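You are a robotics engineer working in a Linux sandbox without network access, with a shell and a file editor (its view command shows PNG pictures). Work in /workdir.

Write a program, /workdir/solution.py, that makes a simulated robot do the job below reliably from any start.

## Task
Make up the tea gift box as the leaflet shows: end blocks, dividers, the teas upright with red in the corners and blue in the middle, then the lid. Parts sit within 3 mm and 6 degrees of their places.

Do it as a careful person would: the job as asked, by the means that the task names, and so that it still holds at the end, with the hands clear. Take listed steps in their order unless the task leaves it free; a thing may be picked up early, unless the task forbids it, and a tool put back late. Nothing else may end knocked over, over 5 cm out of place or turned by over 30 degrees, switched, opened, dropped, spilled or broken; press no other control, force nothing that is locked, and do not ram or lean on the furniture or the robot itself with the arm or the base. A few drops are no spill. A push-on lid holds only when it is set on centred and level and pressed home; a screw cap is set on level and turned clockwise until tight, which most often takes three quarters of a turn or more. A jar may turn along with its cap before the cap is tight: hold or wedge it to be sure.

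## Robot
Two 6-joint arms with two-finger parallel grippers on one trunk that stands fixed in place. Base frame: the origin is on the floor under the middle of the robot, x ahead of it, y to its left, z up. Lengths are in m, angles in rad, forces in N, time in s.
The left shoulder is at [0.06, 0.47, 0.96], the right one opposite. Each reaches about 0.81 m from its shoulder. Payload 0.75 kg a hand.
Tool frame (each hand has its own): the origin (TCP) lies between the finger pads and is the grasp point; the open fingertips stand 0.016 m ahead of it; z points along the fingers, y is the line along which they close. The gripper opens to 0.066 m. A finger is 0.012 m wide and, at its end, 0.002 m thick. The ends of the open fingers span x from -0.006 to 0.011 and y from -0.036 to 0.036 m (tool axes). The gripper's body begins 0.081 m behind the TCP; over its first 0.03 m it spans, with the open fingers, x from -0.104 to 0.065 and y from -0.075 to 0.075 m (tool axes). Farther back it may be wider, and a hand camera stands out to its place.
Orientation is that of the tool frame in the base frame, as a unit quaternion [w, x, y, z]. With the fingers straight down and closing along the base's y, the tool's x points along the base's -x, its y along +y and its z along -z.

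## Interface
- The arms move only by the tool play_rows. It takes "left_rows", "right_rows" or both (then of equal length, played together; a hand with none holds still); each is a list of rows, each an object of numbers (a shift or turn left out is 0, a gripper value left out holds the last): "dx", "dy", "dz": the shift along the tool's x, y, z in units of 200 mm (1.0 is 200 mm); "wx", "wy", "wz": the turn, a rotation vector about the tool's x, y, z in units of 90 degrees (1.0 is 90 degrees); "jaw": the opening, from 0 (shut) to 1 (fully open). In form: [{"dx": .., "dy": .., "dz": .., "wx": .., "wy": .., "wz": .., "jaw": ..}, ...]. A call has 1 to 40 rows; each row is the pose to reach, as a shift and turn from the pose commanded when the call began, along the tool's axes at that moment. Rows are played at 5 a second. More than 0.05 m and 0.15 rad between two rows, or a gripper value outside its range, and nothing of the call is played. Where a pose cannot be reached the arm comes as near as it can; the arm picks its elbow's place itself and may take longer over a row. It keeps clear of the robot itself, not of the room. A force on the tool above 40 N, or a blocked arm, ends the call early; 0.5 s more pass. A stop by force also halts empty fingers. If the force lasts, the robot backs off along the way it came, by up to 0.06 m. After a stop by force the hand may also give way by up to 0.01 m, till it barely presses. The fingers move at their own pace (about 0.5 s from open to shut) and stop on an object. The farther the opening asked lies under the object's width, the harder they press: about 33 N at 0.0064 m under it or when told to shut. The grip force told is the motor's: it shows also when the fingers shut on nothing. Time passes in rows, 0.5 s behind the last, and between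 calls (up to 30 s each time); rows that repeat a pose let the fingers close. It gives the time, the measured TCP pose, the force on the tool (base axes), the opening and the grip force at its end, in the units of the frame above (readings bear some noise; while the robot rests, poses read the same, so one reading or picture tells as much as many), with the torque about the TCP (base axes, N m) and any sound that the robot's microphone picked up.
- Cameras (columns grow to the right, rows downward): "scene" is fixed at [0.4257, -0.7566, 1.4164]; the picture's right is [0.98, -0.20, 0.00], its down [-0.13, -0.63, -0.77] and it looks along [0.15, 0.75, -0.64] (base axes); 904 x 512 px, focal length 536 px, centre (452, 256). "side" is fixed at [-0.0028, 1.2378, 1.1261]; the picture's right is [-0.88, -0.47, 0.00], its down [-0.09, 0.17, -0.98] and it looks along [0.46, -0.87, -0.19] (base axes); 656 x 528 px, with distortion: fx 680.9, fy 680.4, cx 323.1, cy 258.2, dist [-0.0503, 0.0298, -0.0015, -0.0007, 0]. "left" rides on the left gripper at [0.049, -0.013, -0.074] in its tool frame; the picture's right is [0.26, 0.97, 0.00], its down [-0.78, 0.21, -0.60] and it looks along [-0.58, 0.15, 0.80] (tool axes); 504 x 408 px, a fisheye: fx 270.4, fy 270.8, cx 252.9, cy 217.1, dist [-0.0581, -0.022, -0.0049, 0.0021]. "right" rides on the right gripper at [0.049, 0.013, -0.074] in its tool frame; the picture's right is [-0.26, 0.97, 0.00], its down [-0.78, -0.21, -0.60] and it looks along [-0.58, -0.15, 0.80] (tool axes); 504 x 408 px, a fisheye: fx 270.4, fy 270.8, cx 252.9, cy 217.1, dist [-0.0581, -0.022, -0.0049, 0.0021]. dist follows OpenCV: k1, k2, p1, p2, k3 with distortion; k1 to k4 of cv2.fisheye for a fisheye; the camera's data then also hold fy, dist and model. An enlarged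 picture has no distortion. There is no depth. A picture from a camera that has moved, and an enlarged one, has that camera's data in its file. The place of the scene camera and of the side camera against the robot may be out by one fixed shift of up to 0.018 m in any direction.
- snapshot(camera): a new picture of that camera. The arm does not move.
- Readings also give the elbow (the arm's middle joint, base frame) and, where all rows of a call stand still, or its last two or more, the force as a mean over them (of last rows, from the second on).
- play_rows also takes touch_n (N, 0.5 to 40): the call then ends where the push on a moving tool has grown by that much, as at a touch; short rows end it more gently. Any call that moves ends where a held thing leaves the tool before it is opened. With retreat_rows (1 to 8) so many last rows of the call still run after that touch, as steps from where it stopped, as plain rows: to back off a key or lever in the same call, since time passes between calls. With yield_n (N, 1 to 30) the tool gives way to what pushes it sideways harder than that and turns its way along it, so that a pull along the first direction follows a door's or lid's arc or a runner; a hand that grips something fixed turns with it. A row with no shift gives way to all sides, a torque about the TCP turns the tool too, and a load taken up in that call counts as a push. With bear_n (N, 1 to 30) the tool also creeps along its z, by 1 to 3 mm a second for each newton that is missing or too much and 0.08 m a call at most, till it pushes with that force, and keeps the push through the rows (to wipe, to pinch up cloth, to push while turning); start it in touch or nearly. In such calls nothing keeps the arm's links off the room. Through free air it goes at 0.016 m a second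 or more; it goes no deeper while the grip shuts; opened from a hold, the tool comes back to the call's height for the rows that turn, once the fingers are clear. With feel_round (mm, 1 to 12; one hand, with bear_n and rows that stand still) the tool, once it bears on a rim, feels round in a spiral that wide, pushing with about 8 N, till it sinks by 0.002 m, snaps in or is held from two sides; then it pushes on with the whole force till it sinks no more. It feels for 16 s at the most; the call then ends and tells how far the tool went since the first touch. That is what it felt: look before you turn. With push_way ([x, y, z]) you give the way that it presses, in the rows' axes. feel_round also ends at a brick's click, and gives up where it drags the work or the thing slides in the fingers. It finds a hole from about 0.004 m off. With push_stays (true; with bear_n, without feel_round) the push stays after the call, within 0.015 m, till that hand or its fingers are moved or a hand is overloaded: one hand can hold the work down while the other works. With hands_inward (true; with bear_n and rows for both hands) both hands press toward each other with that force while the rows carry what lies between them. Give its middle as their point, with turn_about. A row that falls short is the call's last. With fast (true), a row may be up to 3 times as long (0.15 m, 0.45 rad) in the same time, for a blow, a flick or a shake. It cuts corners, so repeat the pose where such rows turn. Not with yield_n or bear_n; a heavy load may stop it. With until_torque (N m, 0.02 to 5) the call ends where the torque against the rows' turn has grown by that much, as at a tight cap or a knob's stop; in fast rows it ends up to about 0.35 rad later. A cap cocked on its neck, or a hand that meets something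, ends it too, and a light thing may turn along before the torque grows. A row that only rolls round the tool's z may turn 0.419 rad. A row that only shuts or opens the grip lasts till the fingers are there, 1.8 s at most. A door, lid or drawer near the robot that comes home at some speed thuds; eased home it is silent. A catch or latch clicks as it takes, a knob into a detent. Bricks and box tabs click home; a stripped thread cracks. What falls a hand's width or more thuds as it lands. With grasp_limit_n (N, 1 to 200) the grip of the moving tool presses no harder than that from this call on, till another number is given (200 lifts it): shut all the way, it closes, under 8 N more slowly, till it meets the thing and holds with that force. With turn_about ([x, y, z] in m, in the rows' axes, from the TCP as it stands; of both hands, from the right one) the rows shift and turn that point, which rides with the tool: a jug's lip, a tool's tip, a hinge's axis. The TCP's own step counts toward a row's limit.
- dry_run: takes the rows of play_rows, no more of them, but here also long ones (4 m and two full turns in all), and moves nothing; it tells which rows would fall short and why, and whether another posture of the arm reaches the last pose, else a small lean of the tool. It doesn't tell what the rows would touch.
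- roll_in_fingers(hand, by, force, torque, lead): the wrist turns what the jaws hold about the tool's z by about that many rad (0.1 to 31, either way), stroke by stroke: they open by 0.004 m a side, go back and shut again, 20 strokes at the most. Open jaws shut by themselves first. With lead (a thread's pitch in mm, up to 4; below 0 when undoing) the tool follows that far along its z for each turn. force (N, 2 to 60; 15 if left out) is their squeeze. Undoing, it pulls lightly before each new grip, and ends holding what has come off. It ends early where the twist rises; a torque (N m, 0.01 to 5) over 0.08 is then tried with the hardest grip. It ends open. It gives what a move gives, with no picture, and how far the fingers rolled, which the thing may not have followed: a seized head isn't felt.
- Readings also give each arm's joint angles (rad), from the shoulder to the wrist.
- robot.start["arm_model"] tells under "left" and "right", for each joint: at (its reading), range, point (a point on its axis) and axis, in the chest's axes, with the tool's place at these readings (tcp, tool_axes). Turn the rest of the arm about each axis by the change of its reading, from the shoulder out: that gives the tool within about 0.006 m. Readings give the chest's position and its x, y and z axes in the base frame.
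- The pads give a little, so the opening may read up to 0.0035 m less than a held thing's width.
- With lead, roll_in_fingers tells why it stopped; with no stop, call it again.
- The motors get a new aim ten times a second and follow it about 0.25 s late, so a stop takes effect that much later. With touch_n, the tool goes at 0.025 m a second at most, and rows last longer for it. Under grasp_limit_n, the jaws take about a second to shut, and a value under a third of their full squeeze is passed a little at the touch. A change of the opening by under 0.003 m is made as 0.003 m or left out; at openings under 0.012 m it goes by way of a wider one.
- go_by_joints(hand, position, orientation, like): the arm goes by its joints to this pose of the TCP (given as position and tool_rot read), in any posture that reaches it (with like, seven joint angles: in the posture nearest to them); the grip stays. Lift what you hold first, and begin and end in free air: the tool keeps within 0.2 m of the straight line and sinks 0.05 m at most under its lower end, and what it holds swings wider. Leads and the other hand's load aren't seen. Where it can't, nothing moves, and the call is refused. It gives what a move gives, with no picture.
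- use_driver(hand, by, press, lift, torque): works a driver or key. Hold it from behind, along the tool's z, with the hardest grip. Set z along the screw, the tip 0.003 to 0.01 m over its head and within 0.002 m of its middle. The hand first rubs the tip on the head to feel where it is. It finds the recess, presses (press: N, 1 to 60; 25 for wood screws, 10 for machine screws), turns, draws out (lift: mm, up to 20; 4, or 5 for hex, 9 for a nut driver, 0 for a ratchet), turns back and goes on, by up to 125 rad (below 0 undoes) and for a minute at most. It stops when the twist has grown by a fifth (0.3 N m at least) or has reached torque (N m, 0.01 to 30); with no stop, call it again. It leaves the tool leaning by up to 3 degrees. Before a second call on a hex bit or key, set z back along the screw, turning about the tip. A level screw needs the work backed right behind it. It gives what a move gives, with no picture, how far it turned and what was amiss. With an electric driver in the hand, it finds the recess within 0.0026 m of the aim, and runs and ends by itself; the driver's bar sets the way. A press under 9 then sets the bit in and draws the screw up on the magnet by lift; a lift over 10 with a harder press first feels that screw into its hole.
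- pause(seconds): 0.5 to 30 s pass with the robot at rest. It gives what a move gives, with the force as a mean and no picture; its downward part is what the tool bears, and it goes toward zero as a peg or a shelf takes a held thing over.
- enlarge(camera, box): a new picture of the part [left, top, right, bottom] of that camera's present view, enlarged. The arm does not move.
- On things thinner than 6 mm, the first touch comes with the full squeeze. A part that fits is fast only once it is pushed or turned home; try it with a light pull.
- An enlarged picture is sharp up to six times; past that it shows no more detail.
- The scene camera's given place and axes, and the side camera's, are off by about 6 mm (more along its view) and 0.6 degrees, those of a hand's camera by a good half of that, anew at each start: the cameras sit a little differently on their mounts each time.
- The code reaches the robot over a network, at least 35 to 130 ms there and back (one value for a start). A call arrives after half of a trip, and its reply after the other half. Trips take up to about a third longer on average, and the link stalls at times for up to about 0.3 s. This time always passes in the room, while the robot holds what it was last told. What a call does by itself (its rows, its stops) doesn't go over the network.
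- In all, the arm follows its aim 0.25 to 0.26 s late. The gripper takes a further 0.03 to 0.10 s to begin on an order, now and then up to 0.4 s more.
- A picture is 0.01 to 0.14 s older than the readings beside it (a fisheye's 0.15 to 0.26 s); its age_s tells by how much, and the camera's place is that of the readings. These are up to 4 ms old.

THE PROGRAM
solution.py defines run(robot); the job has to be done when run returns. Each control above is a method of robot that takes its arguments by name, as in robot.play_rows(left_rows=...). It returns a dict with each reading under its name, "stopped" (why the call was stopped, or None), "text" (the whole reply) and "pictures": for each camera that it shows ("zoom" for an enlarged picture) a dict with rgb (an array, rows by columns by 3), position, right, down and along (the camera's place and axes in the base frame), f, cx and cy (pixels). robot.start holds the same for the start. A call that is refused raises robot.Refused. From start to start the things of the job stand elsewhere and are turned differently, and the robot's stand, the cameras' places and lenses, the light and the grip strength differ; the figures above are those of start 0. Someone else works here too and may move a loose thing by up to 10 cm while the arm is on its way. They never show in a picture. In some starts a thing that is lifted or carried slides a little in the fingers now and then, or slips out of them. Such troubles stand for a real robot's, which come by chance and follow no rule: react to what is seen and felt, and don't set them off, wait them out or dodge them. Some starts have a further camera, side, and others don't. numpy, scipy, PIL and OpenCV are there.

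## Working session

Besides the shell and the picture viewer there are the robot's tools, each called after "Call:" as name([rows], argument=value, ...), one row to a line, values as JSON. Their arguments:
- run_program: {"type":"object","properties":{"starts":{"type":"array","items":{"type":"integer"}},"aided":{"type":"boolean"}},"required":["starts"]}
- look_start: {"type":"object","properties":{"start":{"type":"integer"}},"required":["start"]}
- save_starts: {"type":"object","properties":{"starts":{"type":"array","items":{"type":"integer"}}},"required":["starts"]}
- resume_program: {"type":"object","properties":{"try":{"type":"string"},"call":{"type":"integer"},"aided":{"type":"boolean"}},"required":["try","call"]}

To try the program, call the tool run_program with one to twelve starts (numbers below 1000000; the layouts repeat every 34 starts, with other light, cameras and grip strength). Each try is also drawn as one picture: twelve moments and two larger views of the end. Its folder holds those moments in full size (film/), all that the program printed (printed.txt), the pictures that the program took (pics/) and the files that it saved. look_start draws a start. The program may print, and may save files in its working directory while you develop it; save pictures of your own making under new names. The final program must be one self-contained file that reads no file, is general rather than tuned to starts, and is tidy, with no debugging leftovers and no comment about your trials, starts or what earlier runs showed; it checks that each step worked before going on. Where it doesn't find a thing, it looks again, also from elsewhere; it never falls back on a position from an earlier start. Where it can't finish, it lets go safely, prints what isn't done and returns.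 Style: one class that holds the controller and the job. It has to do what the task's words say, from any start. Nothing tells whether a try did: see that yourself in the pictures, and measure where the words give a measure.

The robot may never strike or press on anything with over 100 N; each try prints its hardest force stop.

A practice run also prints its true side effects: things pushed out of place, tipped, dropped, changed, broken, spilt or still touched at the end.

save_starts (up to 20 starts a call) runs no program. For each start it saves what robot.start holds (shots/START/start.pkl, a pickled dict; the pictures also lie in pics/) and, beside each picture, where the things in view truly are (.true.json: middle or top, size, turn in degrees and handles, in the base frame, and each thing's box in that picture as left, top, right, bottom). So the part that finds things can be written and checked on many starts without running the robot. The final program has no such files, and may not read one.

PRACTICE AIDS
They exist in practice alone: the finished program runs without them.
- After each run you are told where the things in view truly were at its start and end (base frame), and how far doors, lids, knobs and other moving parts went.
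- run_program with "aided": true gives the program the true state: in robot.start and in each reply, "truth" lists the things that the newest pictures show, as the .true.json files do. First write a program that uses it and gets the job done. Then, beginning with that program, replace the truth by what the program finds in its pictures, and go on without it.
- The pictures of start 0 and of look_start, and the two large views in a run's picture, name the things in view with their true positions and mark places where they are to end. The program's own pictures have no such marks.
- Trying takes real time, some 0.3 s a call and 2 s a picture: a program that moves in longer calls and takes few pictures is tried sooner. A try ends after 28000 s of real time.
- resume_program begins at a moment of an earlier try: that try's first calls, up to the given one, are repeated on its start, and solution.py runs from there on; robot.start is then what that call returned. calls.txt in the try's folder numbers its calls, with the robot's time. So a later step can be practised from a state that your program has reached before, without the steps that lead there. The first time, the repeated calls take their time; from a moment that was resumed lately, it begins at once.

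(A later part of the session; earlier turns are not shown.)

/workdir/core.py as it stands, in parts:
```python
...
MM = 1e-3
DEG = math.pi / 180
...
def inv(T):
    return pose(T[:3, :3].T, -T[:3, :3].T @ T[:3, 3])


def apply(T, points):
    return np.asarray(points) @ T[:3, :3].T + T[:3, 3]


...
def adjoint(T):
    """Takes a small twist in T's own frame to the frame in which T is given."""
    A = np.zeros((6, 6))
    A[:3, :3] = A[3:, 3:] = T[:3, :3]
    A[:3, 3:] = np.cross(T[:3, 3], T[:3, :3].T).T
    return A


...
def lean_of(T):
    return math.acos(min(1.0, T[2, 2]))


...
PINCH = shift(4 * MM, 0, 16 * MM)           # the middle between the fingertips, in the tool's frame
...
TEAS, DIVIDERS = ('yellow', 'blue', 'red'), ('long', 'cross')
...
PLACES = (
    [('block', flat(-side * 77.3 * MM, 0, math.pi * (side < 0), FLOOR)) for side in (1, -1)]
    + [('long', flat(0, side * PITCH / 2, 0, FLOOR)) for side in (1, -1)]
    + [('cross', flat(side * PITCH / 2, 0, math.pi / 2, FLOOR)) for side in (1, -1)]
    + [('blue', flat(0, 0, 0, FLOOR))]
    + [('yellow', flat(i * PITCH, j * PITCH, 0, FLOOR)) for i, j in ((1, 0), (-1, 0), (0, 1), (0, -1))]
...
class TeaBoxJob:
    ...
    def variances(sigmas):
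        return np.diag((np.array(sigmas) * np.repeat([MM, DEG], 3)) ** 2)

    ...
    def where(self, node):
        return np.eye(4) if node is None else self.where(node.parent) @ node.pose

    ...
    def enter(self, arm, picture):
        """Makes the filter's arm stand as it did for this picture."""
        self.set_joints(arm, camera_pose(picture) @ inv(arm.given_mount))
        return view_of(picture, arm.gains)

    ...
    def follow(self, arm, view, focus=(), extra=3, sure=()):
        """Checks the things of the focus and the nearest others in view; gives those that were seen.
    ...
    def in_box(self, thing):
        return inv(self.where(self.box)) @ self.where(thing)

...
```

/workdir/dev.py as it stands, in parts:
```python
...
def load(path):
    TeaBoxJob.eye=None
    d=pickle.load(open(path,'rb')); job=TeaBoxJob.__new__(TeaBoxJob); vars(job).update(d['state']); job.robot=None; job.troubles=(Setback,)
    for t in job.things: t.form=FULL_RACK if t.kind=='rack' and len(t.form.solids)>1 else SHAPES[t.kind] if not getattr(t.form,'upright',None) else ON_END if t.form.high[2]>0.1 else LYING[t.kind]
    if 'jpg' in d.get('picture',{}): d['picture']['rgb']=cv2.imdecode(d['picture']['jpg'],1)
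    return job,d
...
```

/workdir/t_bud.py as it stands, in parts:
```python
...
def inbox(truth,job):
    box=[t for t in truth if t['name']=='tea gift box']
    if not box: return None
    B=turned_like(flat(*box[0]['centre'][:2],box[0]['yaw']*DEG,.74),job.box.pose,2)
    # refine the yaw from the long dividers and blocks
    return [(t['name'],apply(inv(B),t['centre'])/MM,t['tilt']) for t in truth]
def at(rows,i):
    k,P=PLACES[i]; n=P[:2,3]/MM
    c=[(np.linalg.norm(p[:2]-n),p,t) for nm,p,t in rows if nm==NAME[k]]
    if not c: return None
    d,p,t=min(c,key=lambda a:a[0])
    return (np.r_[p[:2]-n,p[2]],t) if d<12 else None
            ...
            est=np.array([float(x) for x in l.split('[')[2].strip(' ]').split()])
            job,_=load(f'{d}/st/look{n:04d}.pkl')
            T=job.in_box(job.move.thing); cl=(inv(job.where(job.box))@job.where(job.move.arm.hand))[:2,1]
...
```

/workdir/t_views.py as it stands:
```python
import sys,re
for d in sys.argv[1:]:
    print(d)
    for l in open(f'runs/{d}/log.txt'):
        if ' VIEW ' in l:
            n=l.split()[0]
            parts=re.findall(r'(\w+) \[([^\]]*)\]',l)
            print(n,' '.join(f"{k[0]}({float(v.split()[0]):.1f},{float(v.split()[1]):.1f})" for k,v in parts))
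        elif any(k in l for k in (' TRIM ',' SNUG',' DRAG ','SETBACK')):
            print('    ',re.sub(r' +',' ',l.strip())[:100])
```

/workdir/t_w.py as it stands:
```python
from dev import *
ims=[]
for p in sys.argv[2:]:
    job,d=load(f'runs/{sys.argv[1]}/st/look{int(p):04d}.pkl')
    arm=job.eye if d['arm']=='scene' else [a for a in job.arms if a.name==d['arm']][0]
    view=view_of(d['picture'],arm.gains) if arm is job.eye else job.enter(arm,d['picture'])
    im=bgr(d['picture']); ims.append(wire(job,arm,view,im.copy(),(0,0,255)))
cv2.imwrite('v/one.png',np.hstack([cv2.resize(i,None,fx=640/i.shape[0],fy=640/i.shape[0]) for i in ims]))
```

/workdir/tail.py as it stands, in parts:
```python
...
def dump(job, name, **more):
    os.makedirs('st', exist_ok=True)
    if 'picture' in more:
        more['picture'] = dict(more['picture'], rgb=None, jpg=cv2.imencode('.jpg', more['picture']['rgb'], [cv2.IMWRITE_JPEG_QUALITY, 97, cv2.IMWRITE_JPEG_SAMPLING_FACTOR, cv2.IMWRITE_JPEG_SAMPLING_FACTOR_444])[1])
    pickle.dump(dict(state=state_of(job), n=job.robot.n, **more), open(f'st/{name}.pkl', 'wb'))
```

```bash
cd /workdir && cat > t_fin.py <<'EOF'
from t_bud import *
# true offsets per view, from an aided run: t_fin.py RUN [start from]
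def line(rows):
    o=[at(rows,i) for i in range(16)]
    return ' '.join(f'{PLACES[i][0][0]}({a[0][0]:.1f},{a[0][1]:.1f})' for i,a in enumerate(o) if a),max(np.linalg.norm(a[0][:2]) for a in o if a)
for d in sorted(glob.glob(f'runs/{sys.argv[1]}_start{sys.argv[2] if len(sys.argv)>2 else "*"}')):
    L={e['n']:e for e in pickle.load(open(d+'/log.pkl','rb'))['log']}
    lines=open(d+'/log.txt').read().splitlines()
    end,_=load(d+'/st/end.pkl')
    views=[int(l.split()[0][1:]) for l in lines if ' VIEW ' in l]
    if len(sys.argv)>2:
        for v in views:
            if v>=int(sys.argv[3]): print(v,line(inbox(L[v]['truth'],load(d+f'/st/look{v:04d}.pkl')[0]))[0])
    else:
        first=min([int(l.split()[0][1:]) for l in lines if ' STEP 15' in l])
        print(d[-3:],'max before %.1f, before lid %.1f, end %.1f'%tuple(line(inbox(L[v]['truth'],end))[1] for v in (first,views[-2],views[-1])),line(inbox(L[views[-1]]['truth'],end))[0])
EOF
python t_fin.py 045; python t_fin.py 045 166 380; python t_views.py 045_start166 | tail -22; sed -n 48,60p src/20_shapes.py
```

```text
159 max before 2.2, before lid 2.6, end 2.5 b(0.1,-0.1) b(0.5,1.4) l(-0.9,0.5) l(-0.7,1.0) c(-0.7,1.5) c(0.1,0.4) b(0.6,1.3) y(-0.2,2.4) y(-0.4,-0.5) y(1.1,2.0) y(-0.2,1.5) r(-0.0,0.9) r(1.2,2.3) r(0.4,-0.7) r(0.0,2.3)
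160 max before 2.2, before lid 2.2, end 1.9 b(0.2,-0.6) b(-0.2,-0.8) l(0.3,-1.6) l(0.4,-0.5) c(-0.2,-0.3) c(0.2,-1.1) b(0.7,-0.7) y(0.4,-1.3) y(0.3,0.6) y(1.3,-1.0) y(0.1,1.0) r(1.0,-1.6) r(-0.2,0.4) r(-1.2,-0.5) r(1.2,-0.5)
161 max before 1.8, before lid 1.8, end 1.4 b(-0.5,0.1) b(-0.2,0.6) l(0.3,-0.2) l(1.1,0.2) c(0.5,0.4) c(0.9,-0.4) b(0.7,-0.7) y(1.1,0.8) y(0.3,-0.8) y(0.6,-0.3) y(0.1,-0.4) r(0.3,0.5) r(0.5,-0.3) r(0.2,-0.4) r(-0.3,-0.5)
162 max before 1.8, before lid 1.8, end 2.1 b(-0.2,-1.1) b(-0.5,-1.7) l(-0.4,-1.5) l(-1.7,-0.9) c(-0.5,-1.4) c(-0.2,-1.4) b(0.0,0.0) y(-1.7,0.4) y(0.9,-0.9) y(-0.4,-1.7) y(-0.8,-0.2) r(-1.2,-0.8) r(-2.0,-0.6) r(0.3,-0.4) r(-1.8,0.1)
163 max before 2.0, before lid 2.0, end 2.0 b(0.5,0.3) b(0.2,1.0) l(-0.4,0.5) l(0.1,0.4) c(0.2,1.4) c(0.1,0.8) b(0.0,0.0) y(0.1,0.6) y(-0.4,0.4) y(1.3,0.7) y(0.6,-0.1) r(0.2,2.0) r(1.0,-0.5) r(-1.0,0.5) r(-0.5,-1.0)
164 max before 2.0, before lid 2.0, end 2.0 b(0.4,-0.7) b(-0.7,-0.2) l(-0.9,0.3) l(-0.0,0.1) c(-1.0,0.3) c(-0.8,0.3) b(-0.9,0.3) y(0.2,0.9) y(-1.1,-0.6) y(1.0,-0.5) y(-0.0,0.2) r(-0.5,-1.1) r(-0.2,0.2) r(-1.3,1.5) r(1.1,-0.1)
165 max before 2.5, before lid 2.5, end 2.5 b(0.5,0.1) b(0.1,0.7) l(0.8,0.3) l(2.0,0.2) c(1.5,0.8) c(1.3,-0.3) b(1.6,-1.1) y(2.1,-1.4) y(1.2,-0.9) y(0.5,-1.0) y(-0.3,-0.4) r(0.7,0.2) r(1.0,-1.3) r(-0.8,-0.1) r(1.3,0.9)
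166 max before 3.9, before lid 2.0, end 2.0 b(-1.0,0.2) b(-1.1,0.6) l(-0.0,-0.4) l(-1.0,0.3) c(-0.4,0.0) c(-0.6,-0.1) b(-1.0,-0.1) y(-0.7,-1.0) y(-0.2,-0.1) y(-1.0,-0.9) y(0.1,-0.2) r(-1.8,-0.9) r(-1.6,-1.2) r(0.7,0.1) r(-0.1,-0.3)
442 b(-0.0,0.3) b(0.0,-0.3) l(-0.1,0.6) l(1.0,0.5) c(0.6,0.1) c(0.4,-0.0) b(-0.0,0.0)
496 b(-0.0,0.3) b(0.0,-0.3) l(-0.1,0.6) l(1.0,0.5) c(0.6,0.1) c(0.4,-0.0) b(-0.0,0.0) y(0.8,-0.0)
546 b(-0.0,0.3) b(0.0,-0.3) l(-0.1,0.6) l(1.0,0.5) c(0.6,0.1) c(0.4,-0.0) b(-0.0,0.0) y(0.8,-0.0) y(0.9,0.3)
601 b(-0.0,0.3) b(0.0,-0.3) l(-0.1,0.6) l(1.0,0.5) c(0.6,0.1) c(0.4,-0.0) b(-0.0,0.0) y(0.8,-0.0) y(0.9,0.3) y(1.1,-0.1)
648 b(-0.0,0.3) b(0.0,-0.3) l(-0.1,0.6) l(1.0,0.5) c(0.6,0.1) c(0.4,-0.0) b(-0.0,0.0) y(-0.7,-1.0) y(0.8,-0.0) y(0.9,0.3) y(1.1,-0.1)
725 b(0.1,-0.7) b(1.0,-0.2) l(2.0,-0.2) l(1.1,-0.5) c(1.6,0.2) c(1.5,-0.9) b(1.0,0.1) y(0.3,-0.9) y(0.9,-1.0) y(1.0,-0.7) y(1.1,-0.1) r(-1.5,2.0)
790 b(-0.9,-0.8) b(-1.1,0.6) l(-2.0,-0.6) l(0.0,0.4) c(-1.4,-0.1) c(-0.6,-0.1) b(-1.0,-0.1) y(-0.7,-1.0) y(-0.1,-1.1) y(-2.0,-1.0) y(0.1,-0.2) r(-5.0,0.8) r(-2.4,1.9)
834 b(-0.9,-0.8) b(-1.1,0.6) l(-2.0,-0.6) l(0.0,0.4) c(-1.4,-0.1) c(-0.6,-0.1) b(-1.0,-0.1) y(-0.7,-1.0) y(-0.1,-1.1) y(-2.0,-1.0) y(0.1,-0.2) r(-5.0,0.8) r(-2.4,1.9) r(-0.1,-0.3)
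898 b(-0.9,-0.8) b(-0.1,0.7) l(-2.1,0.4) l(-2.0,0.2) c(-2.4,-0.2) c(-1.6,-0.2) b(-1.0,-0.1) y(-0.7,-1.0) y(-0.1,-1.1) y(-2.0,-1.0) y(0.1,-0.2) r(-3.9,-0.1) r(-1.6,-1.2) r(-2.4,1.9) r(-0.1,-0.3)
902 b(-0.9,-0.8) b(-0.1,0.7) l(-2.1,0.4) l(-2.0,0.2) c(-2.4,-0.2) c(-1.6,-0.2) b(-1.0,-0.1) y(-0.7,-1.0) y(-0.1,-1.1) y(-2.0,-1.0) y(0.1,-0.2) r(-3.9,-0.1) r(-1.6,-1.2) r(-2.4,1.9) r(-0.1,-0.3)
906 b(-0.9,-0.8) b(-0.1,0.7) l(-2.1,0.4) l(-2.0,0.2) c(-2.4,-0.2) c(-1.6,-0.2) b(-1.0,-0.1) y(-0.7,-1.0) y(-0.1,-1.1) y(-2.0,-1.0) y(0.1,-0.2) r(-3.9,-0.1) r(-1.6,-1.2) r(-2.4,1.9) r(-0.1,-0.3)
938 b(-0.9,-0.8) b(-1.2,1.6) l(-2.1,0.4) l(-2.0,0.2) c(-1.5,0.9) c(-1.6,-0.2) b(-1.0,-0.1) y(-0.8,0.0) y(-0.2,-0.1) y(-3.0,-1.1) y(0.1,-0.2) r(-1.9,0.1) r(-1.7,-0.2) r(-2.4,1.9) r(-0.1,-0.3)
942 b(-0.9,-0.8) b(-1.2,1.6) l(-2.1,0.4) l(-2.0,0.2) c(-1.5,0.9) c(-1.6,-0.2) b(-1.0,-0.1) y(-0.8,0.0) y(-0.2,-0.1) y(-3.0,-1.1) y(0.1,-0.2) r(-1.9,0.1) r(-1.7,-0.2) r(-2.4,1.9) r(-0.1,-0.3)
970 b(-0.0,0.3) b(-1.1,0.6) l(-0.0,-0.4) l(0.0,0.4) c(-0.4,0.0) c(-0.6,-0.1) b(-1.0,-0.1) y(-0.7,-1.0) y(0.8,-0.0) y(-1.0,-0.9) y(0.1,-0.2) r(-1.9,0.1) r(-1.6,-1.2) r(0.7,0.1) r(0.9,-0.2)
974 b(-0.0,0.3) b(-1.1,0.6) l(-0.0,-0.4) l(0.0,0.4) c(-0.4,0.0) c(-0.6,-0.1) b(-1.0,-0.1) y(-0.7,-1.0) y(0.8,-0.0) y(-1.0,-0.9) y(0.1,-0.2) r(-1.9,0.1) r(-1.6,-1.2) r(0.7,0.1) r(0.9,-0.2)
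1015 b(-1.0,0.2) b(-1.1,0.6) l(-0.0,-0.4) l(-1.0,0.3) c(-0.4,0.0) c(-0.6,-0.1) b(-1.0,-0.1) y(-0.7,-1.0) y(-0.2,-0.1) y(-1.0,-0.9) y(0.1,-0.2) r(-1.8,-0.9) r(-1.6,-1.2) r(0.7,0.1) r(-0.1,-0.3)
#546 b(-0.2,-0.2) b(-0.2,-0.4) l(0.4,-0.3) l(-0.9,-0.2) c(-0.6,-0.1) c(-0.5,0.2) b(0.4,0.9) y(0.9,0.3) y(-0.5,0.3)
     #595 t=689 TRIM yellow 8 [-0.16 0.85] [0.03 0.69 1.98]
#601 b(-0.1,-0.2) b(-0.1,-0.5) l(0.5,-0.4) l(-0.2,-0.5) c(-0.6,-0.1) c(-0.3,0.1) b(0.3,0.8) y(0.8,0.4) y(-0.5,0.3) y(0.1,0.9)
     #642 t=730 TRIM yellow 0 [ 0.21 -0.01] [ 0.21 -0.01 9.03]
#648 b(-0.3,-0.3) b(0.0,-0.5) l(1.1,-0.6) l(-0.2,-0.4) c(-0.6,-0.1) c(-0.3,0.1) b(0.3,0.7) y(-0.5,-0.6) y(0.6,0.3) y(-0.3,0.4) y(0.1,0.9)
     #719 t=790 TRIM red 16 [2.62 0.07] [ 0.47 0.22 12.87]
#725 b(-0.5,-0.3) b(0.3,-0.5) l(1.1,-0.6) l(-0.2,-0.4) c(-0.6,-0.1) c(-0.3,0.1) b(0.4,0.7) y(-0.4,-0.6) y(0.7,0.3) y(-0.2,0.4) y(0.2,0.8) r(-1.7,2.2)
     #784 t=844 TRIM red 16 [0.28 2.24] [ 0.53 0.69 13.84]
#790 b(-0.5,-0.3) b(0.4,-0.4) l(1.1,-0.6) l(-0.2,-0.4) c(-0.6,-0.1) c(-0.3,0.1) b(1.1,0.7) y(-0.1,-0.6) y(0.6,0.1) y(-0.1,-1.7) y(0.3,0.7) r(-3.4,0.6) r(-1.5,2.3)
     #828 t=884 TRIM red 0 [ 0.28 -0.29] [ 0.28 -0.29 16.89]
#834 b(-0.7,-0.4) b(0.6,-0.4) l(1.1,-0.6) l(-0.1,-0.4) c(-0.6,-0.2) c(-0.3,0.1) b(0.8,0.6) y(-0.1,-0.6) y(0.4,-0.0) y(-0.2,-2.0) y(0.3,0.6) r(-3.9,0.6) r(-1.6,2.3) r(-0.1,0.0)
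     #892 t=940 TRIM red 12 [0.09 1.77] [-0.11 -0.37 15.94]
#898 b(-0.6,-0.4) b(0.7,-0.5) l(1.1,-0.6) l(-0.1,-0.4) c(-0.6,-0.2) c(-0.3,0.1) b(0.6,0.2) y(-0.4,-0.6) y(0.4,-0.1) y(-0.2,-2.1) y(0.2,0.3) r(-3.8,0.7) r(-0.7,-1.0) r(-1.5,2.3) r(-0.1,-0.0)
#902 b(-0.7,-0.4) b(0.7,-0.6) l(1.1,-0.6) l(-0.1,-0.4) c(-0.6,-0.2) c(-0.3,0.1) b(-0.1,0.3) y(-0.7,-0.7) y(0.2,-0.1) y(-0.2,-2.5) y(-0.2,-0.7) r(-3.4,0.8) r(-1.6,-0.7) r(-1.6,1.8) r(-0.2,0.1)
#906 b(-0.7,-0.3) b(0.8,-0.7) l(1.1,-0.6) l(-0.1,-0.4) c(-0.6,-0.2) c(-0.3,0.1) b(-0.3,0.3) y(-0.8,-0.7) y(0.0,-0.0) y(-0.3,-2.5) y(-0.3,-0.8) r(-3.2,0.8) r(-1.8,-0.5) r(-1.8,2.2) r(-0.4,0.2)
     #932 t=984 TRIM red 12 [-0.73 1.63] [-0.03 0.4 3.15]
#938 b(-0.8,-0.4) b(1.0,-0.8) l(1.2,-0.6) l(-0.1,-0.4) c(-0.6,-0.2) c(-0.3,0.0) b(-0.3,0.3) y(-0.6,-0.6) y(0.1,-0.1) y(-0.3,-2.4) y(-0.2,-0.5) r(-1.7,0.2) r(-1.4,-0.6) r(-1.9,2.3) r(-0.5,0.2)
#942 b(-0.8,-0.4) b(1.2,-0.9) l(1.2,-0.6) l(-0.1,-0.4) c(-0.6,-0.2) c(-0.3,0.0) b(-0.4,0.3) y(-0.8,-0.6) y(0.1,0.1) y(-0.3,-2.5) y(-0.2,-0.6) r(-1.5,0.1) r(-1.5,-0.4) r(-1.9,2.4) r(-0.6,0.2)
     #964 t=1021 TRIM red 8 [-0.49 1.57] [ 0.57 -0.16 1.74]
#970 b(-1.3,-0.2) b(1.5,-0.9) l(1.2,-0.6) l(-0.1,-0.4) c(-0.6,-0.2) c(-0.3,0.0) b(-0.6,0.2) y(-0.9,-0.7) y(-0.0,0.1) y(-0.0,-2.0) y(-0.3,-0.7) r(-1.6,0.3) r(-1.7,-0.4) r(-0.4,-0.1) r(-0.7,0.2)
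#974 b(-1.3,-0.2) b(1.5,-1.0) l(1.2,-0.6) l(-0.1,-0.4) c(-0.6,-0.2) c(-0.3,0.0) b(-0.7,0.3) y(-1.0,-0.6) y(-0.1,0.1) y(0.0,-2.0) y(-0.3,-0.7) r(-1.5,0.1) r(-1.8,-0.3) r(-0.9,-0.6) r(-0.7,0.2)
#1015 b(-1.3,-0.2) b(1.6,-1.0) l(1.2,-0.6) l(-0.1,-0.4) c(-0.6,-0.2) c(-0.3,0.0) b(-0.9,0.3) y(-1.2,-0.8) y(-0.1,0.2) y(-0.0,-1.9) y(-0.5,-0.7) r(-1.9,-0.0) r(-1.8,-0.2) r(-0.9,-0.3) r(-0.6,0.4) l(-0.1,0.1)
def box_shape(x=88.5, y=72.5, height=40.0, wall=2.5, floor=4.0):
    solids = []
    for s in (-1, 1):
        solids += [(cuboid((-x, x), (s * y, s * (y - wall)), (0, height)), GREEN),
                   (cuboid((s * x, s * (x - wall)), (-y, y), (0, height)), GREEN)]
    solids.append((cuboid((-x + wall, x - wall), (-y + wall, y - wall), (0, floor)), WHITE))
    return shape(solids, [extrude(rectangle(x, y), 2, 0, height)[1],
                          extrude(rectangle(x - wall, y - wall), 2, floor, height)[1]])


def block_shape(x=8.0, y=68.5, height=56.0, at=23.5, groove=1.9, depth=5.7):
    """The grooves are in the face at +x."""
    outline = [(-x, y), (-x, -y), (x, -y)]
```

```bash
cd /workdir && cat > t_piv.py <<'EOF'
from t_bud import *
d='runs/'+sys.argv[1]; i=int(sys.argv[2]); a,b=int(sys.argv[3]),int(sys.argv[4])
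L={e['n']:e for e in pickle.load(open(d+'/log.pkl','rb'))['log']}
for l in open(d+'/log.txt'):
    n=int(l.split()[0][1:])
    if a<=n<=b and ' look ' in l and 'seat' in l:
        job,_=load(d+f'/st/look{n:04d}.pkl'); t=at(inbox(L[n]['truth'],job),i); bl=at(inbox(L[n]['truth'],job),1 if PLACES[i][1][0,3]>0 else 0)
        w=' '.join(l.split()[4:]); import re
        print(n,'true',t and (t[0].round(1),t[1]),'blk',bl and (bl[0][0].round(1),bl[1]),re.sub(r'(\.\d)\d',r'\1',re.sub(r'(blo|cro|lon|yel|blu|box)\S*\s','',w)))
    elif a<=n<=b and (' GATE' in l or ' move ' in l): print('     ',' '.join(l.split()[2:]))
EOF
python t_piv.py 045_start166 13 660 719 | cut -c1-190; echo;  python t_piv.py 045_start166 11 735 784 | cut -c1-190; python t_w.py 045_start166 719 784
```

```text
      move r 8 L0.2 miss [-3.33 2.28 -0.93] F [-7.8, -11.6, -1.6]
663 true (array([  2.4,   4.3, 105. ]), 1) blk (np.float64(-0.0), 0) red(0.9,1.5,7) | in hand [ 1.0 0.2 0.9 -0.0 -0.6 -0.2] seat [ 1.8 3.1 74.4 0.4 -0.2 -0.5]
      move r 1 L0.35 miss [0.44 0.23 0.02] F [-6.7, -11.3, 1.9]
667 true (array([ 4.7,  0.5, 98. ]), 0) blk (np.float64(-0.0), 0) red(0.9,1.5,7) | in hand [ 1.2 0.2 0.9 -0.1 -1. -0.4] seat [ 3.5 -0.1 67.5 -0.1 0.4 -0.0]
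      move r 1 L0.6 miss [-1.27 1.4 -0.05] F [1.4, 1.3, 4.7]
      move r 1 L0 miss [-1.42 0.77 -0.24] F [0.9, 2.8, 4.4]
672 true (array([ 2.4,  3.3, 80. ]), 1) blk (np.float64(-0.0), 0) red(0.9,1.5,7) | in hand [ 1.0 0.2 1.1 -0.2 -0.3 -0.5] seat [ 2.8 1.9 50.0 0.0 -0.7 -0.2 ]
      GATE red 60 ok calls 9
      move r 1 L0.35 miss [-0.35 -0.25 0.26] F [-8.7, -10.7, 0.6]
676 true (array([ 1.5,  2.2, 78. ]), 1) blk (np.float64(-0.0), 0) red(0.9,1.5,7) | in hand [ 1.0 0.2 1.0 -0.4 -0.3 -0.6] seat [-0.2 0.7 48.7 0.1 0.3 -0.1]
      move r 1 L0.6 miss [ 0.41 -0.08 0.93] F [1.0, 2.5, 4.6]
      move r 1 L0 miss [-0.04 -0.99 3.35] F [-2.6, -5.3, 9.9]
681 true (array([ 0.6,  1.1, 63. ]), 9) blk (np.float64(-0.0), 0) red(0.9,1.5,4) | in hand [ 0.6 0.2 2.3 -0.3 8.7 -0.6] seat [ 2.4 0.4 33.3 0.1 -8.7 -0.2]
      GATE red 40 BLOCKED calls 9
      move r 2 L0.35 miss [-1.05 0.05 -0.61] F [-8.0, -13.4, 0.9]
685 true (array([ 1.5,  2.2, 78. ]), 0) blk (np.float64(-0.0), 0) red(0.9,1.6,5) | in hand [ 0.6 0.2 2.7 -0.3 9.4 -0.7] seat [ 1.8 2.1 47.6 -0.0 -0.5 -0.2 ]
      move r 1 L0.6 miss [-0.16 -0.2 -1.71] F [1.4, 1.9, 3.9]
      move r 1 L0 miss [1.8 0.01 4.38] F [1.5, 1.2, 9.9]
690 true (array([-0.4,  1.1, 65. ]), 3) blk (np.float64(-0.0), 0) red(0.9,1.6,4) | in hand [ 0.7 0.4 3.6 -0.0 11.4 -0.9] seat [ 1.0 -0.4 34.5 -0.1 -2.5 0.0]
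      GATE red 40 BLOCKED calls 9
      move r 1 L0.35 miss [ 0.41 -0.21 -1.19] F [-9.5, -13.8, 1.1]
694 true (array([-0.3,  0.1, 78. ]), 3) blk (np.float64(-0.0), 0) red(0.9,1.6,6) | in hand [ 0.5 0.4 4.1 0.3 10.6 -0.8] seat [-1.2 -0.9 48.0 0.6 1.2 -0.4]
      move r 1 L0.6 miss [-0.02 0.24 1.17] F [11.2, 16.5, -4.4]
      move r 1 L0 miss [-0.07 0.49 -0.32] F [0.8, 1.1, 4.5]
699 true (array([-1.4,  1. , 59. ]), 2) blk (np.float64(-0.0), 0) red(0.9,1.6,4) | in hand [ 0.9 0.4 3.7 0.1 12.4 -0.9] seat [ 0.6 -1.2 28.0 -0.4 -1.8 -0.1]
      GATE red 40 ok calls 9
      move r 4 L0 miss [ 0.19 -0.56 0.67] F [-8.2, -12.8, 1.1]
703 true (array([-0.4,  1.1, 44. ]), 3) blk (np.float64(-0.0), 0) red(0.9,1.6,5) | in hand [ 1.6 0.4 3.5 0.1 14.8 -0.9] seat [ 3.1 -0.6 13.7 -0.1 -2.6 -0.1 ]
      move r 1 L0.6 miss [ 0.29 1.62 -0.11] F [-7.6, -13.3, 1.9]
707 true (array([-0.4,  1.1, 44. ]), 4) blk (np.float64(-0.0), 0) red(0.8,1.5,5) | in hand [ 1.6 0.4 3.4 0.0 15.1 -0.8] seat [ 2.1 -0.6 12.9 -0.3 -0.5 0.0]
      move r 1 L0.6 miss [0.08 0.32 0.4 ] F [-8.0, -13.0, 1.9]
711 true (array([ 0.6,  1.1, 44. ]), 4) blk (np.float64(-0.0), 0) red(0.9,1.6,5) | in hand [ 1.7 0.4 3.4 -0.0 16.3 -0.7] seat [ 2.2 -0.4 12.9 -0.3 -0.8 -0.1]
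      move r 1 L0.6 miss [0.05 0.16 0.04] F [-8.6, -12.8, 2.2]
715 true (array([-0.4,  1.1, 43. ]), 4) blk (np.float64(0.1), 0) red(0.9,1.6,5)* | in hand [ 1.2 0.4 4.7 -0.2 17.1 0.5] seat [ 2.3 -0.4 13.9 -0.4 -1.2 1.2 ]
      move r 1 L0.6 miss [0.05 0.76 0.33] F [-8.3, -13.6, 2.0]
719 true (array([ 0.6,  1.1, 43. ]), 5) blk (np.float64(0.1), 0) red(0.9,1.6,5) | in hand [ 1.1 0.5 4.6 -0.4 17.0 0.3] seat [ 0.9 -0.4 12.8 -0.4 0.3 0.1]

736 true None blk (np.float64(1.0), 0) red(0.9,1.4,7) red(1.0,1.6,2) | in hand [ 1.4 0.2 1.4 0.2 0.1 -0.4 ] seat [-277.0 -216.0 76.7 0.5 0.6 -51.8]
      move r 9 L0.2 miss [-2.81 -0.68 1.53] F [-10.8, -14.0, 0.0]
740 true (array([ -0.1,   2.3, 107. ]), 0) blk (np.float64(1.0), 0) red(1.0,1.3,7) | in hand [ 1.3 0.2 1.5 -0.1 0.1 -0.7] seat [-2.1 1.7 77.0 -0.4 0.3 -0.4]
      move r 1 L0.35 miss [-0.45 1.42 -0.27] F [1.7, 1.4, 4.3]
744 true (array([ 1. ,  1.4, 96. ]), 1) blk (np.float64(1.0), 0) red(0.9,1.3,7) | in hand [ 1.3 0.2 1.5 -0.2 0.1 -0.9] seat [-1.3 0.4 66.6 -0.5 -0.0 -0.1]
      move r 1 L0.6 miss [-0.75 1.12 -0.92] F [1.4, 1.3, 4.3]
      move r 1 L0 miss [-0.57 0.36 -0.85] F [0.8, 1.8, 4.2]
749 true (array([-0. ,  1.3, 79. ]), 0) blk (np.float64(1.0), 0) red(0.9,1.4,7) | in hand [ 1.2 0.3 1.4 -0.4 -0.0 -1.0] seat [-1.9 0.9 48.9 0.0 0.1 -0.1]
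      GATE red 60 ok calls 9
      move r 1 L0.35 miss [1.1 1.47 0.12] F [-3.7, -5.8, 2.2]
753 true (array([ 1.1, -0.6, 78. ]), 1) blk (np.float64(0.0), 1) red(0.9,1.4,7) | in hand [ 1.2 0.2 1.5 -0.3 -0.0 -1.0] seat [ 0.2 -0.8 48.1 -0.1 -0.3 -0.4 ]
      move r 1 L0.6 miss [3.09 1.34 2.98] F [-2.8, -6.0, 4.0]
      move r 1 L0.35 miss [-2.22 -0.18 -2.63] F [9.5, 15.6, -5.4]
      move r 1 L0.6 miss [ 0.62 -1.46 -0.8 ] F [-8.2, -13.3, 1.9]
      move r 1 L0.35 miss [-0.98 -0.44 -1.34] F [9.1, 15.2, -5.6]
      move r 1 L0.6 miss [ 2.05 -1.97 -0.51] F [-7.1, -11.6, 1.5]
      move r 1 L0.35 miss [0.78 3.42 3.06] F [5.6, 10.6, -6.4]
      move r 1 L0.6 miss [-0.11 -0.61 -0.01] F [-7.9, -11.5, 2.5]
      move r 1 L0 miss [-0.47 0.79 0.17] F [1.7, 2.3, 3.9]
764 true (array([-0.1,  2.3, 60. ]), 0) blk (np.float64(-0.1), 0) red(0.9,1.4,6) | in hand [ 1.3 0.2 1.3 0.2 -0.3 -0.7] seat [ 0.0 1.5 29.9 0.5 0.3 0.6 ]
      GATE red 40 ok calls 15
      move r 5 L0 miss [-1.59 1.3 -0.27] F [3.1, 3.7, 4.0]
768 true (array([-1. ,  1.2, 41. ]), 4) blk (np.float64(0.0), 0) red(0.9,1.4,5) | in hand [ 0.7 0.2 1.5 0.3 -0.4 -0.7] seat [-0.6 1.5 11.1 0.0 0.0 0.1]
      move r 1 L0.6 miss [-1.98 -0.4 -1.97] F [-8.1, -12.1, 1.3]
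772 true (array([-2.1,  2.1, 41. ]), 4) blk (np.float64(-0.1), 0) red(0.9,1.4,5) | in hand [ 0.7 0.1 1.6 0.3 -0.4 -0.7] seat [-0.3 1.4 10.9 0.3 0.3 -0.0]
      move r 1 L0.6 miss [ 0.06 0.81 -1.13] F [11.0, 17.8, -7.2]
776 true (array([-3.,  1., 43.]), 4) blk (np.float64(-0.1), 0) red(0.9,1.4,5) | in hand [ 0.6 0.1 1.7 0.2 -0.4 -0.8] seat [-0.1 -0.0 12.4 -0.1 0.1 -0.3]
      move r 1 L0.6 miss [-0.85 0.72 -0.04] F [10.9, 18.3, -6.2]
780 true (array([-3.,  1., 43.]), 3) blk (np.float64(-1.1), 0) red(0.9,1.4,5) | in hand [ 0.6 0.1 1.7 0.2 -0.4 -0.8] seat [-0.2 0.3 13.2 -0.2 -0.1 -0.2]
      move r 1 L0.6 miss [-1.1 0.22 0.76] F [-6.8, -10.4, 1.0]
784 true (array([-3.,  1., 44.]), 3) blk (np.float64(-1.1), 0) red(0.9,1.4,5) | in hand [ 0.6 0.1 1.7 0.1 -0.3 -0.8] seat [-0.3 -0.0 13.8 -0.1 -0.2 -0.1]
```

View /workdir/v/one.png

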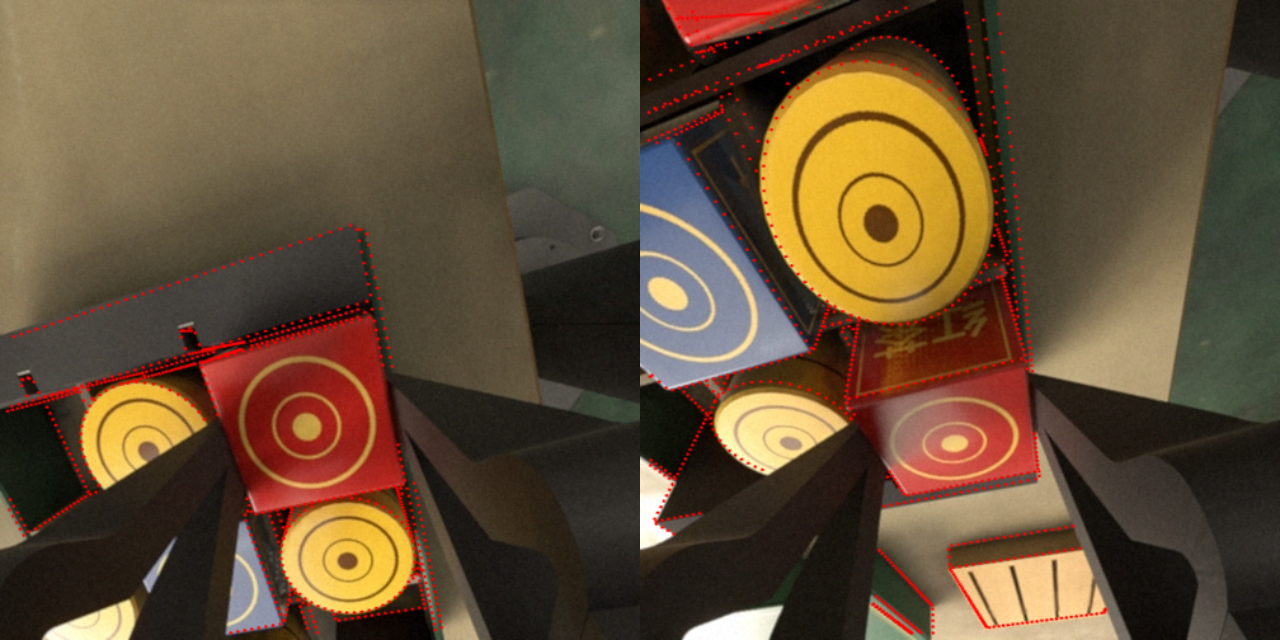

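```bash
cd /workdir && cat > t_piv2.py <<'EOF'
from t_bud import *
from multiprocessing import Pool
def one(a):
    d,n,truth=a; res=[]
    for extra in (0,2.5,6):
        job,D=load(d+f'/st/look{n:04d}.pkl')
        if not job.move or job.move.thing.kind not in TEAS or job.move.thing.parent is not job.move.arm.hand: return
        m=job.move; th=m.thing; i=getattr(m,'place',None)
        if i is None or job.in_box(th)[2,3]>0.03: return
        t=at(inbox(truth,job),i)
        if t is None: return
        carry=adjoint(inv(th.pose)@PINCH)
        job.cov[th.at,th.at]+=carry@job.variances((0,0,0,0,extra,0))@carry.T
        job.follow(m.arm,job.enter(m.arm,D['picture']),[th,job.box],2,[job.box])
        T=job.in_box(th); H=inv(job.where(job.box))@job.where(m.arm.hand)
        across=np.array([-H[1,1],H[0,1]]); across*=np.sign(across@H[:2,0])
        mid=(apply(T,(0,0,.0263))-PLACES[i][1][:3,3])[:2]/MM
        c=inv(carry)@job.cov[th.at,th.at]@inv(carry).T
        res.append((lean_of(T)/DEG,T[:2,2]@across/DEG,(mid-t[0][:2])@across,math.sqrt(c[4,4])/DEG))
    return dict(d=d,n=n,kind=th.kind,tilt=t[1],res=np.array(res),ht=math.acos(-H[2,2])/DEG*np.sign(H[2,0]))
jobs=[]
for d in sorted(glob.glob('runs/045_start*')):
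    L={e['n']:e for e in pickle.load(open(d+'/log.pkl','rb'))['log']}
    import re
    for l in open(d+'/log.txt'):
        if ' look ' in l and 'seat' in l and re.search(r'look . (red|yel|blu)',l):
            z=float(l.split('seat [')[1].split()[2]); n=int(l.split()[0][1:])
            x=float(l.split('seat [')[1].split()[0])
            if z<25 and abs(x)<8: jobs.append((d,n,L[n]['truth']))
print(len(jobs))
with Pool(2) as p: R=[r for r in p.map(one,jobs) if r]
pickle.dump(R,open('v/piv.pkl','wb'))
for kinds in (('yellow',),('red','blue')):
    S=[r for r in R if r['kind'] in kinds]; A=np.array([r['res'] for r in S]); t=np.array([r['tilt'] for r in S])
    print(kinds,len(S),'true tilt',np.bincount(t))
    for k in range(3):
        print('  ',k,'sigma %.2f'%A[:,k,3].mean(),'tilt err %.2f'%np.sqrt(np.mean((A[:,k,0]-t)**2)),'centre err %.2f'%np.sqrt(np.mean(A[:,k,2]**2)),'mean %.2f'%A[:,k,2].mean(),'signed mean %.2f'%A[:,k,1].mean(),'est by true',[round(A[t==v,k,0].mean(),1) for v in range(t.max()+1) if (t==v).any()])
for r in R:
    if r['tilt']>2: print(r['d'][-3:],r['n'],r['kind'],r['tilt'],'est',r['res'][:,1].round(1),'cerr',r['res'][:,2].round(1),'sig',r['res'][:,3].round(1),'%.0f'%r['ht'])
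EOF
time python t_piv2.py
```

```text
302multiprocessing.pool.RemoteTraceback: 
"""
Traceback (most recent call last):
  File "/workdir/t_piv2.py", line 18, in one
    c=inv(carry)@job.cov[th.at,th.at]@inv(carry).T
      ~~~~~~~~~~^~~~~~~~~~~~~~~~~~~~~
ValueError: matmul: Input operand 1 has a mismatch in its core dimension 0, with gufunc signature (n?,k),(k,m?)->(n?,m?) (size 6 is different from 4)
"""

The above exception was the direct cause of the following exception:

Traceback (most recent call last):
  File "/workdir/t_piv2.py", line 31, in <module>
    with Pool(2) as p: R=[r for r in p.map(one,jobs) if r]
                                     ~~~~~^^^^^^^^^^
ValueError: matmul: Input operand 1 has a mismatch in its core dimension 0, with gufunc signature (n?,k),(k,m?)->(n?,m?) (size 6 is different from 4)

real	0m1.197s
user	0m1.478s
sys	0m0.136s
```

```bash
cd /workdir && sed -i 's/c=inv(carry)@job.cov\[th.at,th.at\]@inv(carry).T/ci=np.linalg.inv(carry); c=ci@job.cov[th.at,th.at]@ci.T/' t_piv2.py && time python t_piv2.py
```

```text
302
('yellow',) 148 true tilt [83 59  5  1]
   0 sigma 0.30 tilt err 0.59 centre err 0.57 mean -0.05 signed mean -0.04 est by true [np.float64(0.2), np.float64(0.4), np.float64(0.8), np.float64(0.6)]
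   1 sigma 0.33 tilt err 0.63 centre err 0.56 mean -0.07 signed mean 0.07 est by true [np.float64(0.3), np.float64(0.5), np.float64(0.9), np.float64(0.6)]
   2 sigma 0.34 tilt err 0.67 centre err 0.56 mean -0.07 signed mean -0.02 est by true [np.float64(0.3), np.float64(0.6), np.float64(0.9), np.float64(0.6)]
('red', 'blue') 154 true tilt [50 85  5  6  7  1]
   0 sigma 0.30 tilt err 1.12 centre err 1.03 mean -0.41 signed mean -0.02 est by true [np.float64(0.4), np.float64(0.4), np.float64(1.1), np.float64(0.7), np.float64(1.0), np.float64(0.5)]
   1 sigma 0.34 tilt err 1.10 centre err 1.05 mean -0.43 signed mean 0.06 est by true [np.float64(0.5), np.float64(0.5), np.float64(1.2), np.float64(1.1), np.float64(1.2), np.float64(0.5)]
   2 sigma 0.34 tilt err 1.09 centre err 1.06 mean -0.43 signed mean 0.02 est by true [np.float64(0.5), np.float64(0.5), np.float64(1.2), np.float64(1.1), np.float64(1.6), np.float64(0.4)]
159 946 red 4 est [-4.  -4.2 -4.2] cerr [-1.2 -1.1 -1.1] sig [0.3 0.3 0.3] -28
165 682 yellow 3 est [0.6 0.6 0.6] cerr [-1.5 -1.5 -1.5] sig [0.3 0.3 0.3] -24
165 908 red 3 est [-0.3 -0.5 -0.2] cerr [-0.9 -0.8 -0.8] sig [0.3 0.4 0.4] -10
165 912 red 3 est [-0.5 -1.2 -1.3] cerr [-0.6 -0.3 -0.3] sig [0.3 0.4 0.4] -10
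165 916 red 3 est [-0.5 -1.3 -1.3] cerr [-0.5 -0.2 -0.2] sig [0.3 0.4 0.4] -10
166 703 red 3 est [2.6 3.1 3.2] cerr [-1.7 -1.7 -1.7] sig [0.2 0.2 0.2] 12
166 707 red 4 est [0.4 1.  0.8] cerr [-1.7 -1.9 -1.8] sig [0.2 0.2 0.2] 15
166 711 red 4 est [0.7 1.2 1.2] cerr [-0.7 -0.8 -0.8] sig [0.2 0.2 0.2] 15
166 715 red 4 est [1.1 1.  0.6] cerr [-1.3 -1.3 -1.7] sig [0.2 0.2 0.2] 16
166 719 red 5 est [-0.3 -0.2 -0. ] cerr [-0.  -0.  -0.4] sig [0.2 0.2 0.2] 17
166 768 red 4 est [ 0.   0.1 -3.4] cerr [-1.4 -1.4 -0.9] sig [0.3 0.4 0.4] -14
166 772 red 4 est [-0.3 -0.3 -0.3] cerr [-2.8 -2.8 -2.8] sig [0.3 0.4 0.4] -14
166 776 red 4 est [-0.2 -0.2 -0.2] cerr [-3.8 -3.8 -3.8] sig [0.3 0.4 0.4] -14
166 780 red 3 est [0.1 0.1 0.1] cerr [-3.6 -3.6 -3.6] sig [0.3 0.4 0.4] -15
166 784 red 3 est [0.2 0.3 0.4] cerr [-3.5 -3.5 -3.5] sig [0.3 0.4 0.4] -15
real	0m52.156s
user	1m32.556s
sys	0m4.210s
```

```bash
cd /workdir && awk '{n=substr($1,2)+0} n>=757 && n<=790' runs/045_start166/log.txt | grep "look\|eye" | sed -E 's/ +/ /g; s/\|.*//' | cut -c1-170; python t_w.py 045_start166 764 768 776
```

```text
#764 t=830 eye E: box(0.95,0.9,9) red(1.00,1.3,3) 
#764 t=830 look r red(0.98,1.4,6) box(0.91,0.7,2) blo?(0.94,0.3,2)* yel(0.99,1.0,4) blu(0.87,1.0,5)* 
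#768 t=834 eye E: box(0.82,0.9,10) 
#768 t=834 look r red(0.96,1.4,5) box(0.92,0.7,2) yel(0.98,0.9,5) blo?(0.94,0.3,2)* blu(0.78,0.6,4)* 
#772 t=836 eye E: box(0.80,1.0,10)** red?(1.00,1.3,1) 
#772 t=836 look r red(0.98,1.4,5) box(0.89,0.7,2) yel(0.97,1.0,4) blo?(0.95,0.3,2)* blu(0.86,0.7,4) 
#776 t=839 eye E: box(0.84,0.9,10) red(1.00,1.3,2) 
#776 t=839 look r red(0.98,1.4,5) box(0.89,0.7,2) yel(0.97,0.9,4) blo?(0.97,0.2,2)* blu(0.88,0.7,4) 
#780 t=842 eye E: box(0.92,1.0,9) red(1.00,1.3,2) 
#780 t=842 look r red(0.98,1.4,5) box(0.90,0.7,2) yel(0.97,0.9,4) blo?(0.91,0.2,2)* blu(0.87,0.7,4)* 
#784 t=844 eye E: box(0.83,0.9,10) red(1.00,1.3,2) 
#784 t=844 look r red(0.98,1.4,5) box(0.89,0.7,2) yel(0.98,0.9,4) blo?(0.96,0.2,2)* blu(0.83,0.7,4) 
#790 t=850 eye E: box(0.88,0.9,10) blo(0.96,0.7,6) blo(0.90,0.3,7) blu(0.90,0.9,6) yel(0.97,0.9,5) yel(0.92,1.0,4) yel(0.93,0.9,4) yel(1.00,0.8,5) red(0.95,1.5,5) red(1.0
#790 t=850 look r box?(0.63,0.8,3)** blo(0.97,1.0,6) blo(0.93,0.5,7) blu(0.97,1.2,5) yel(1.00,0.9,5) yel(0.98,1.0,4) yel(1.00,0.9,5) yel(0.95,0.7,5) red(0.99,1.5,4) red(0
```

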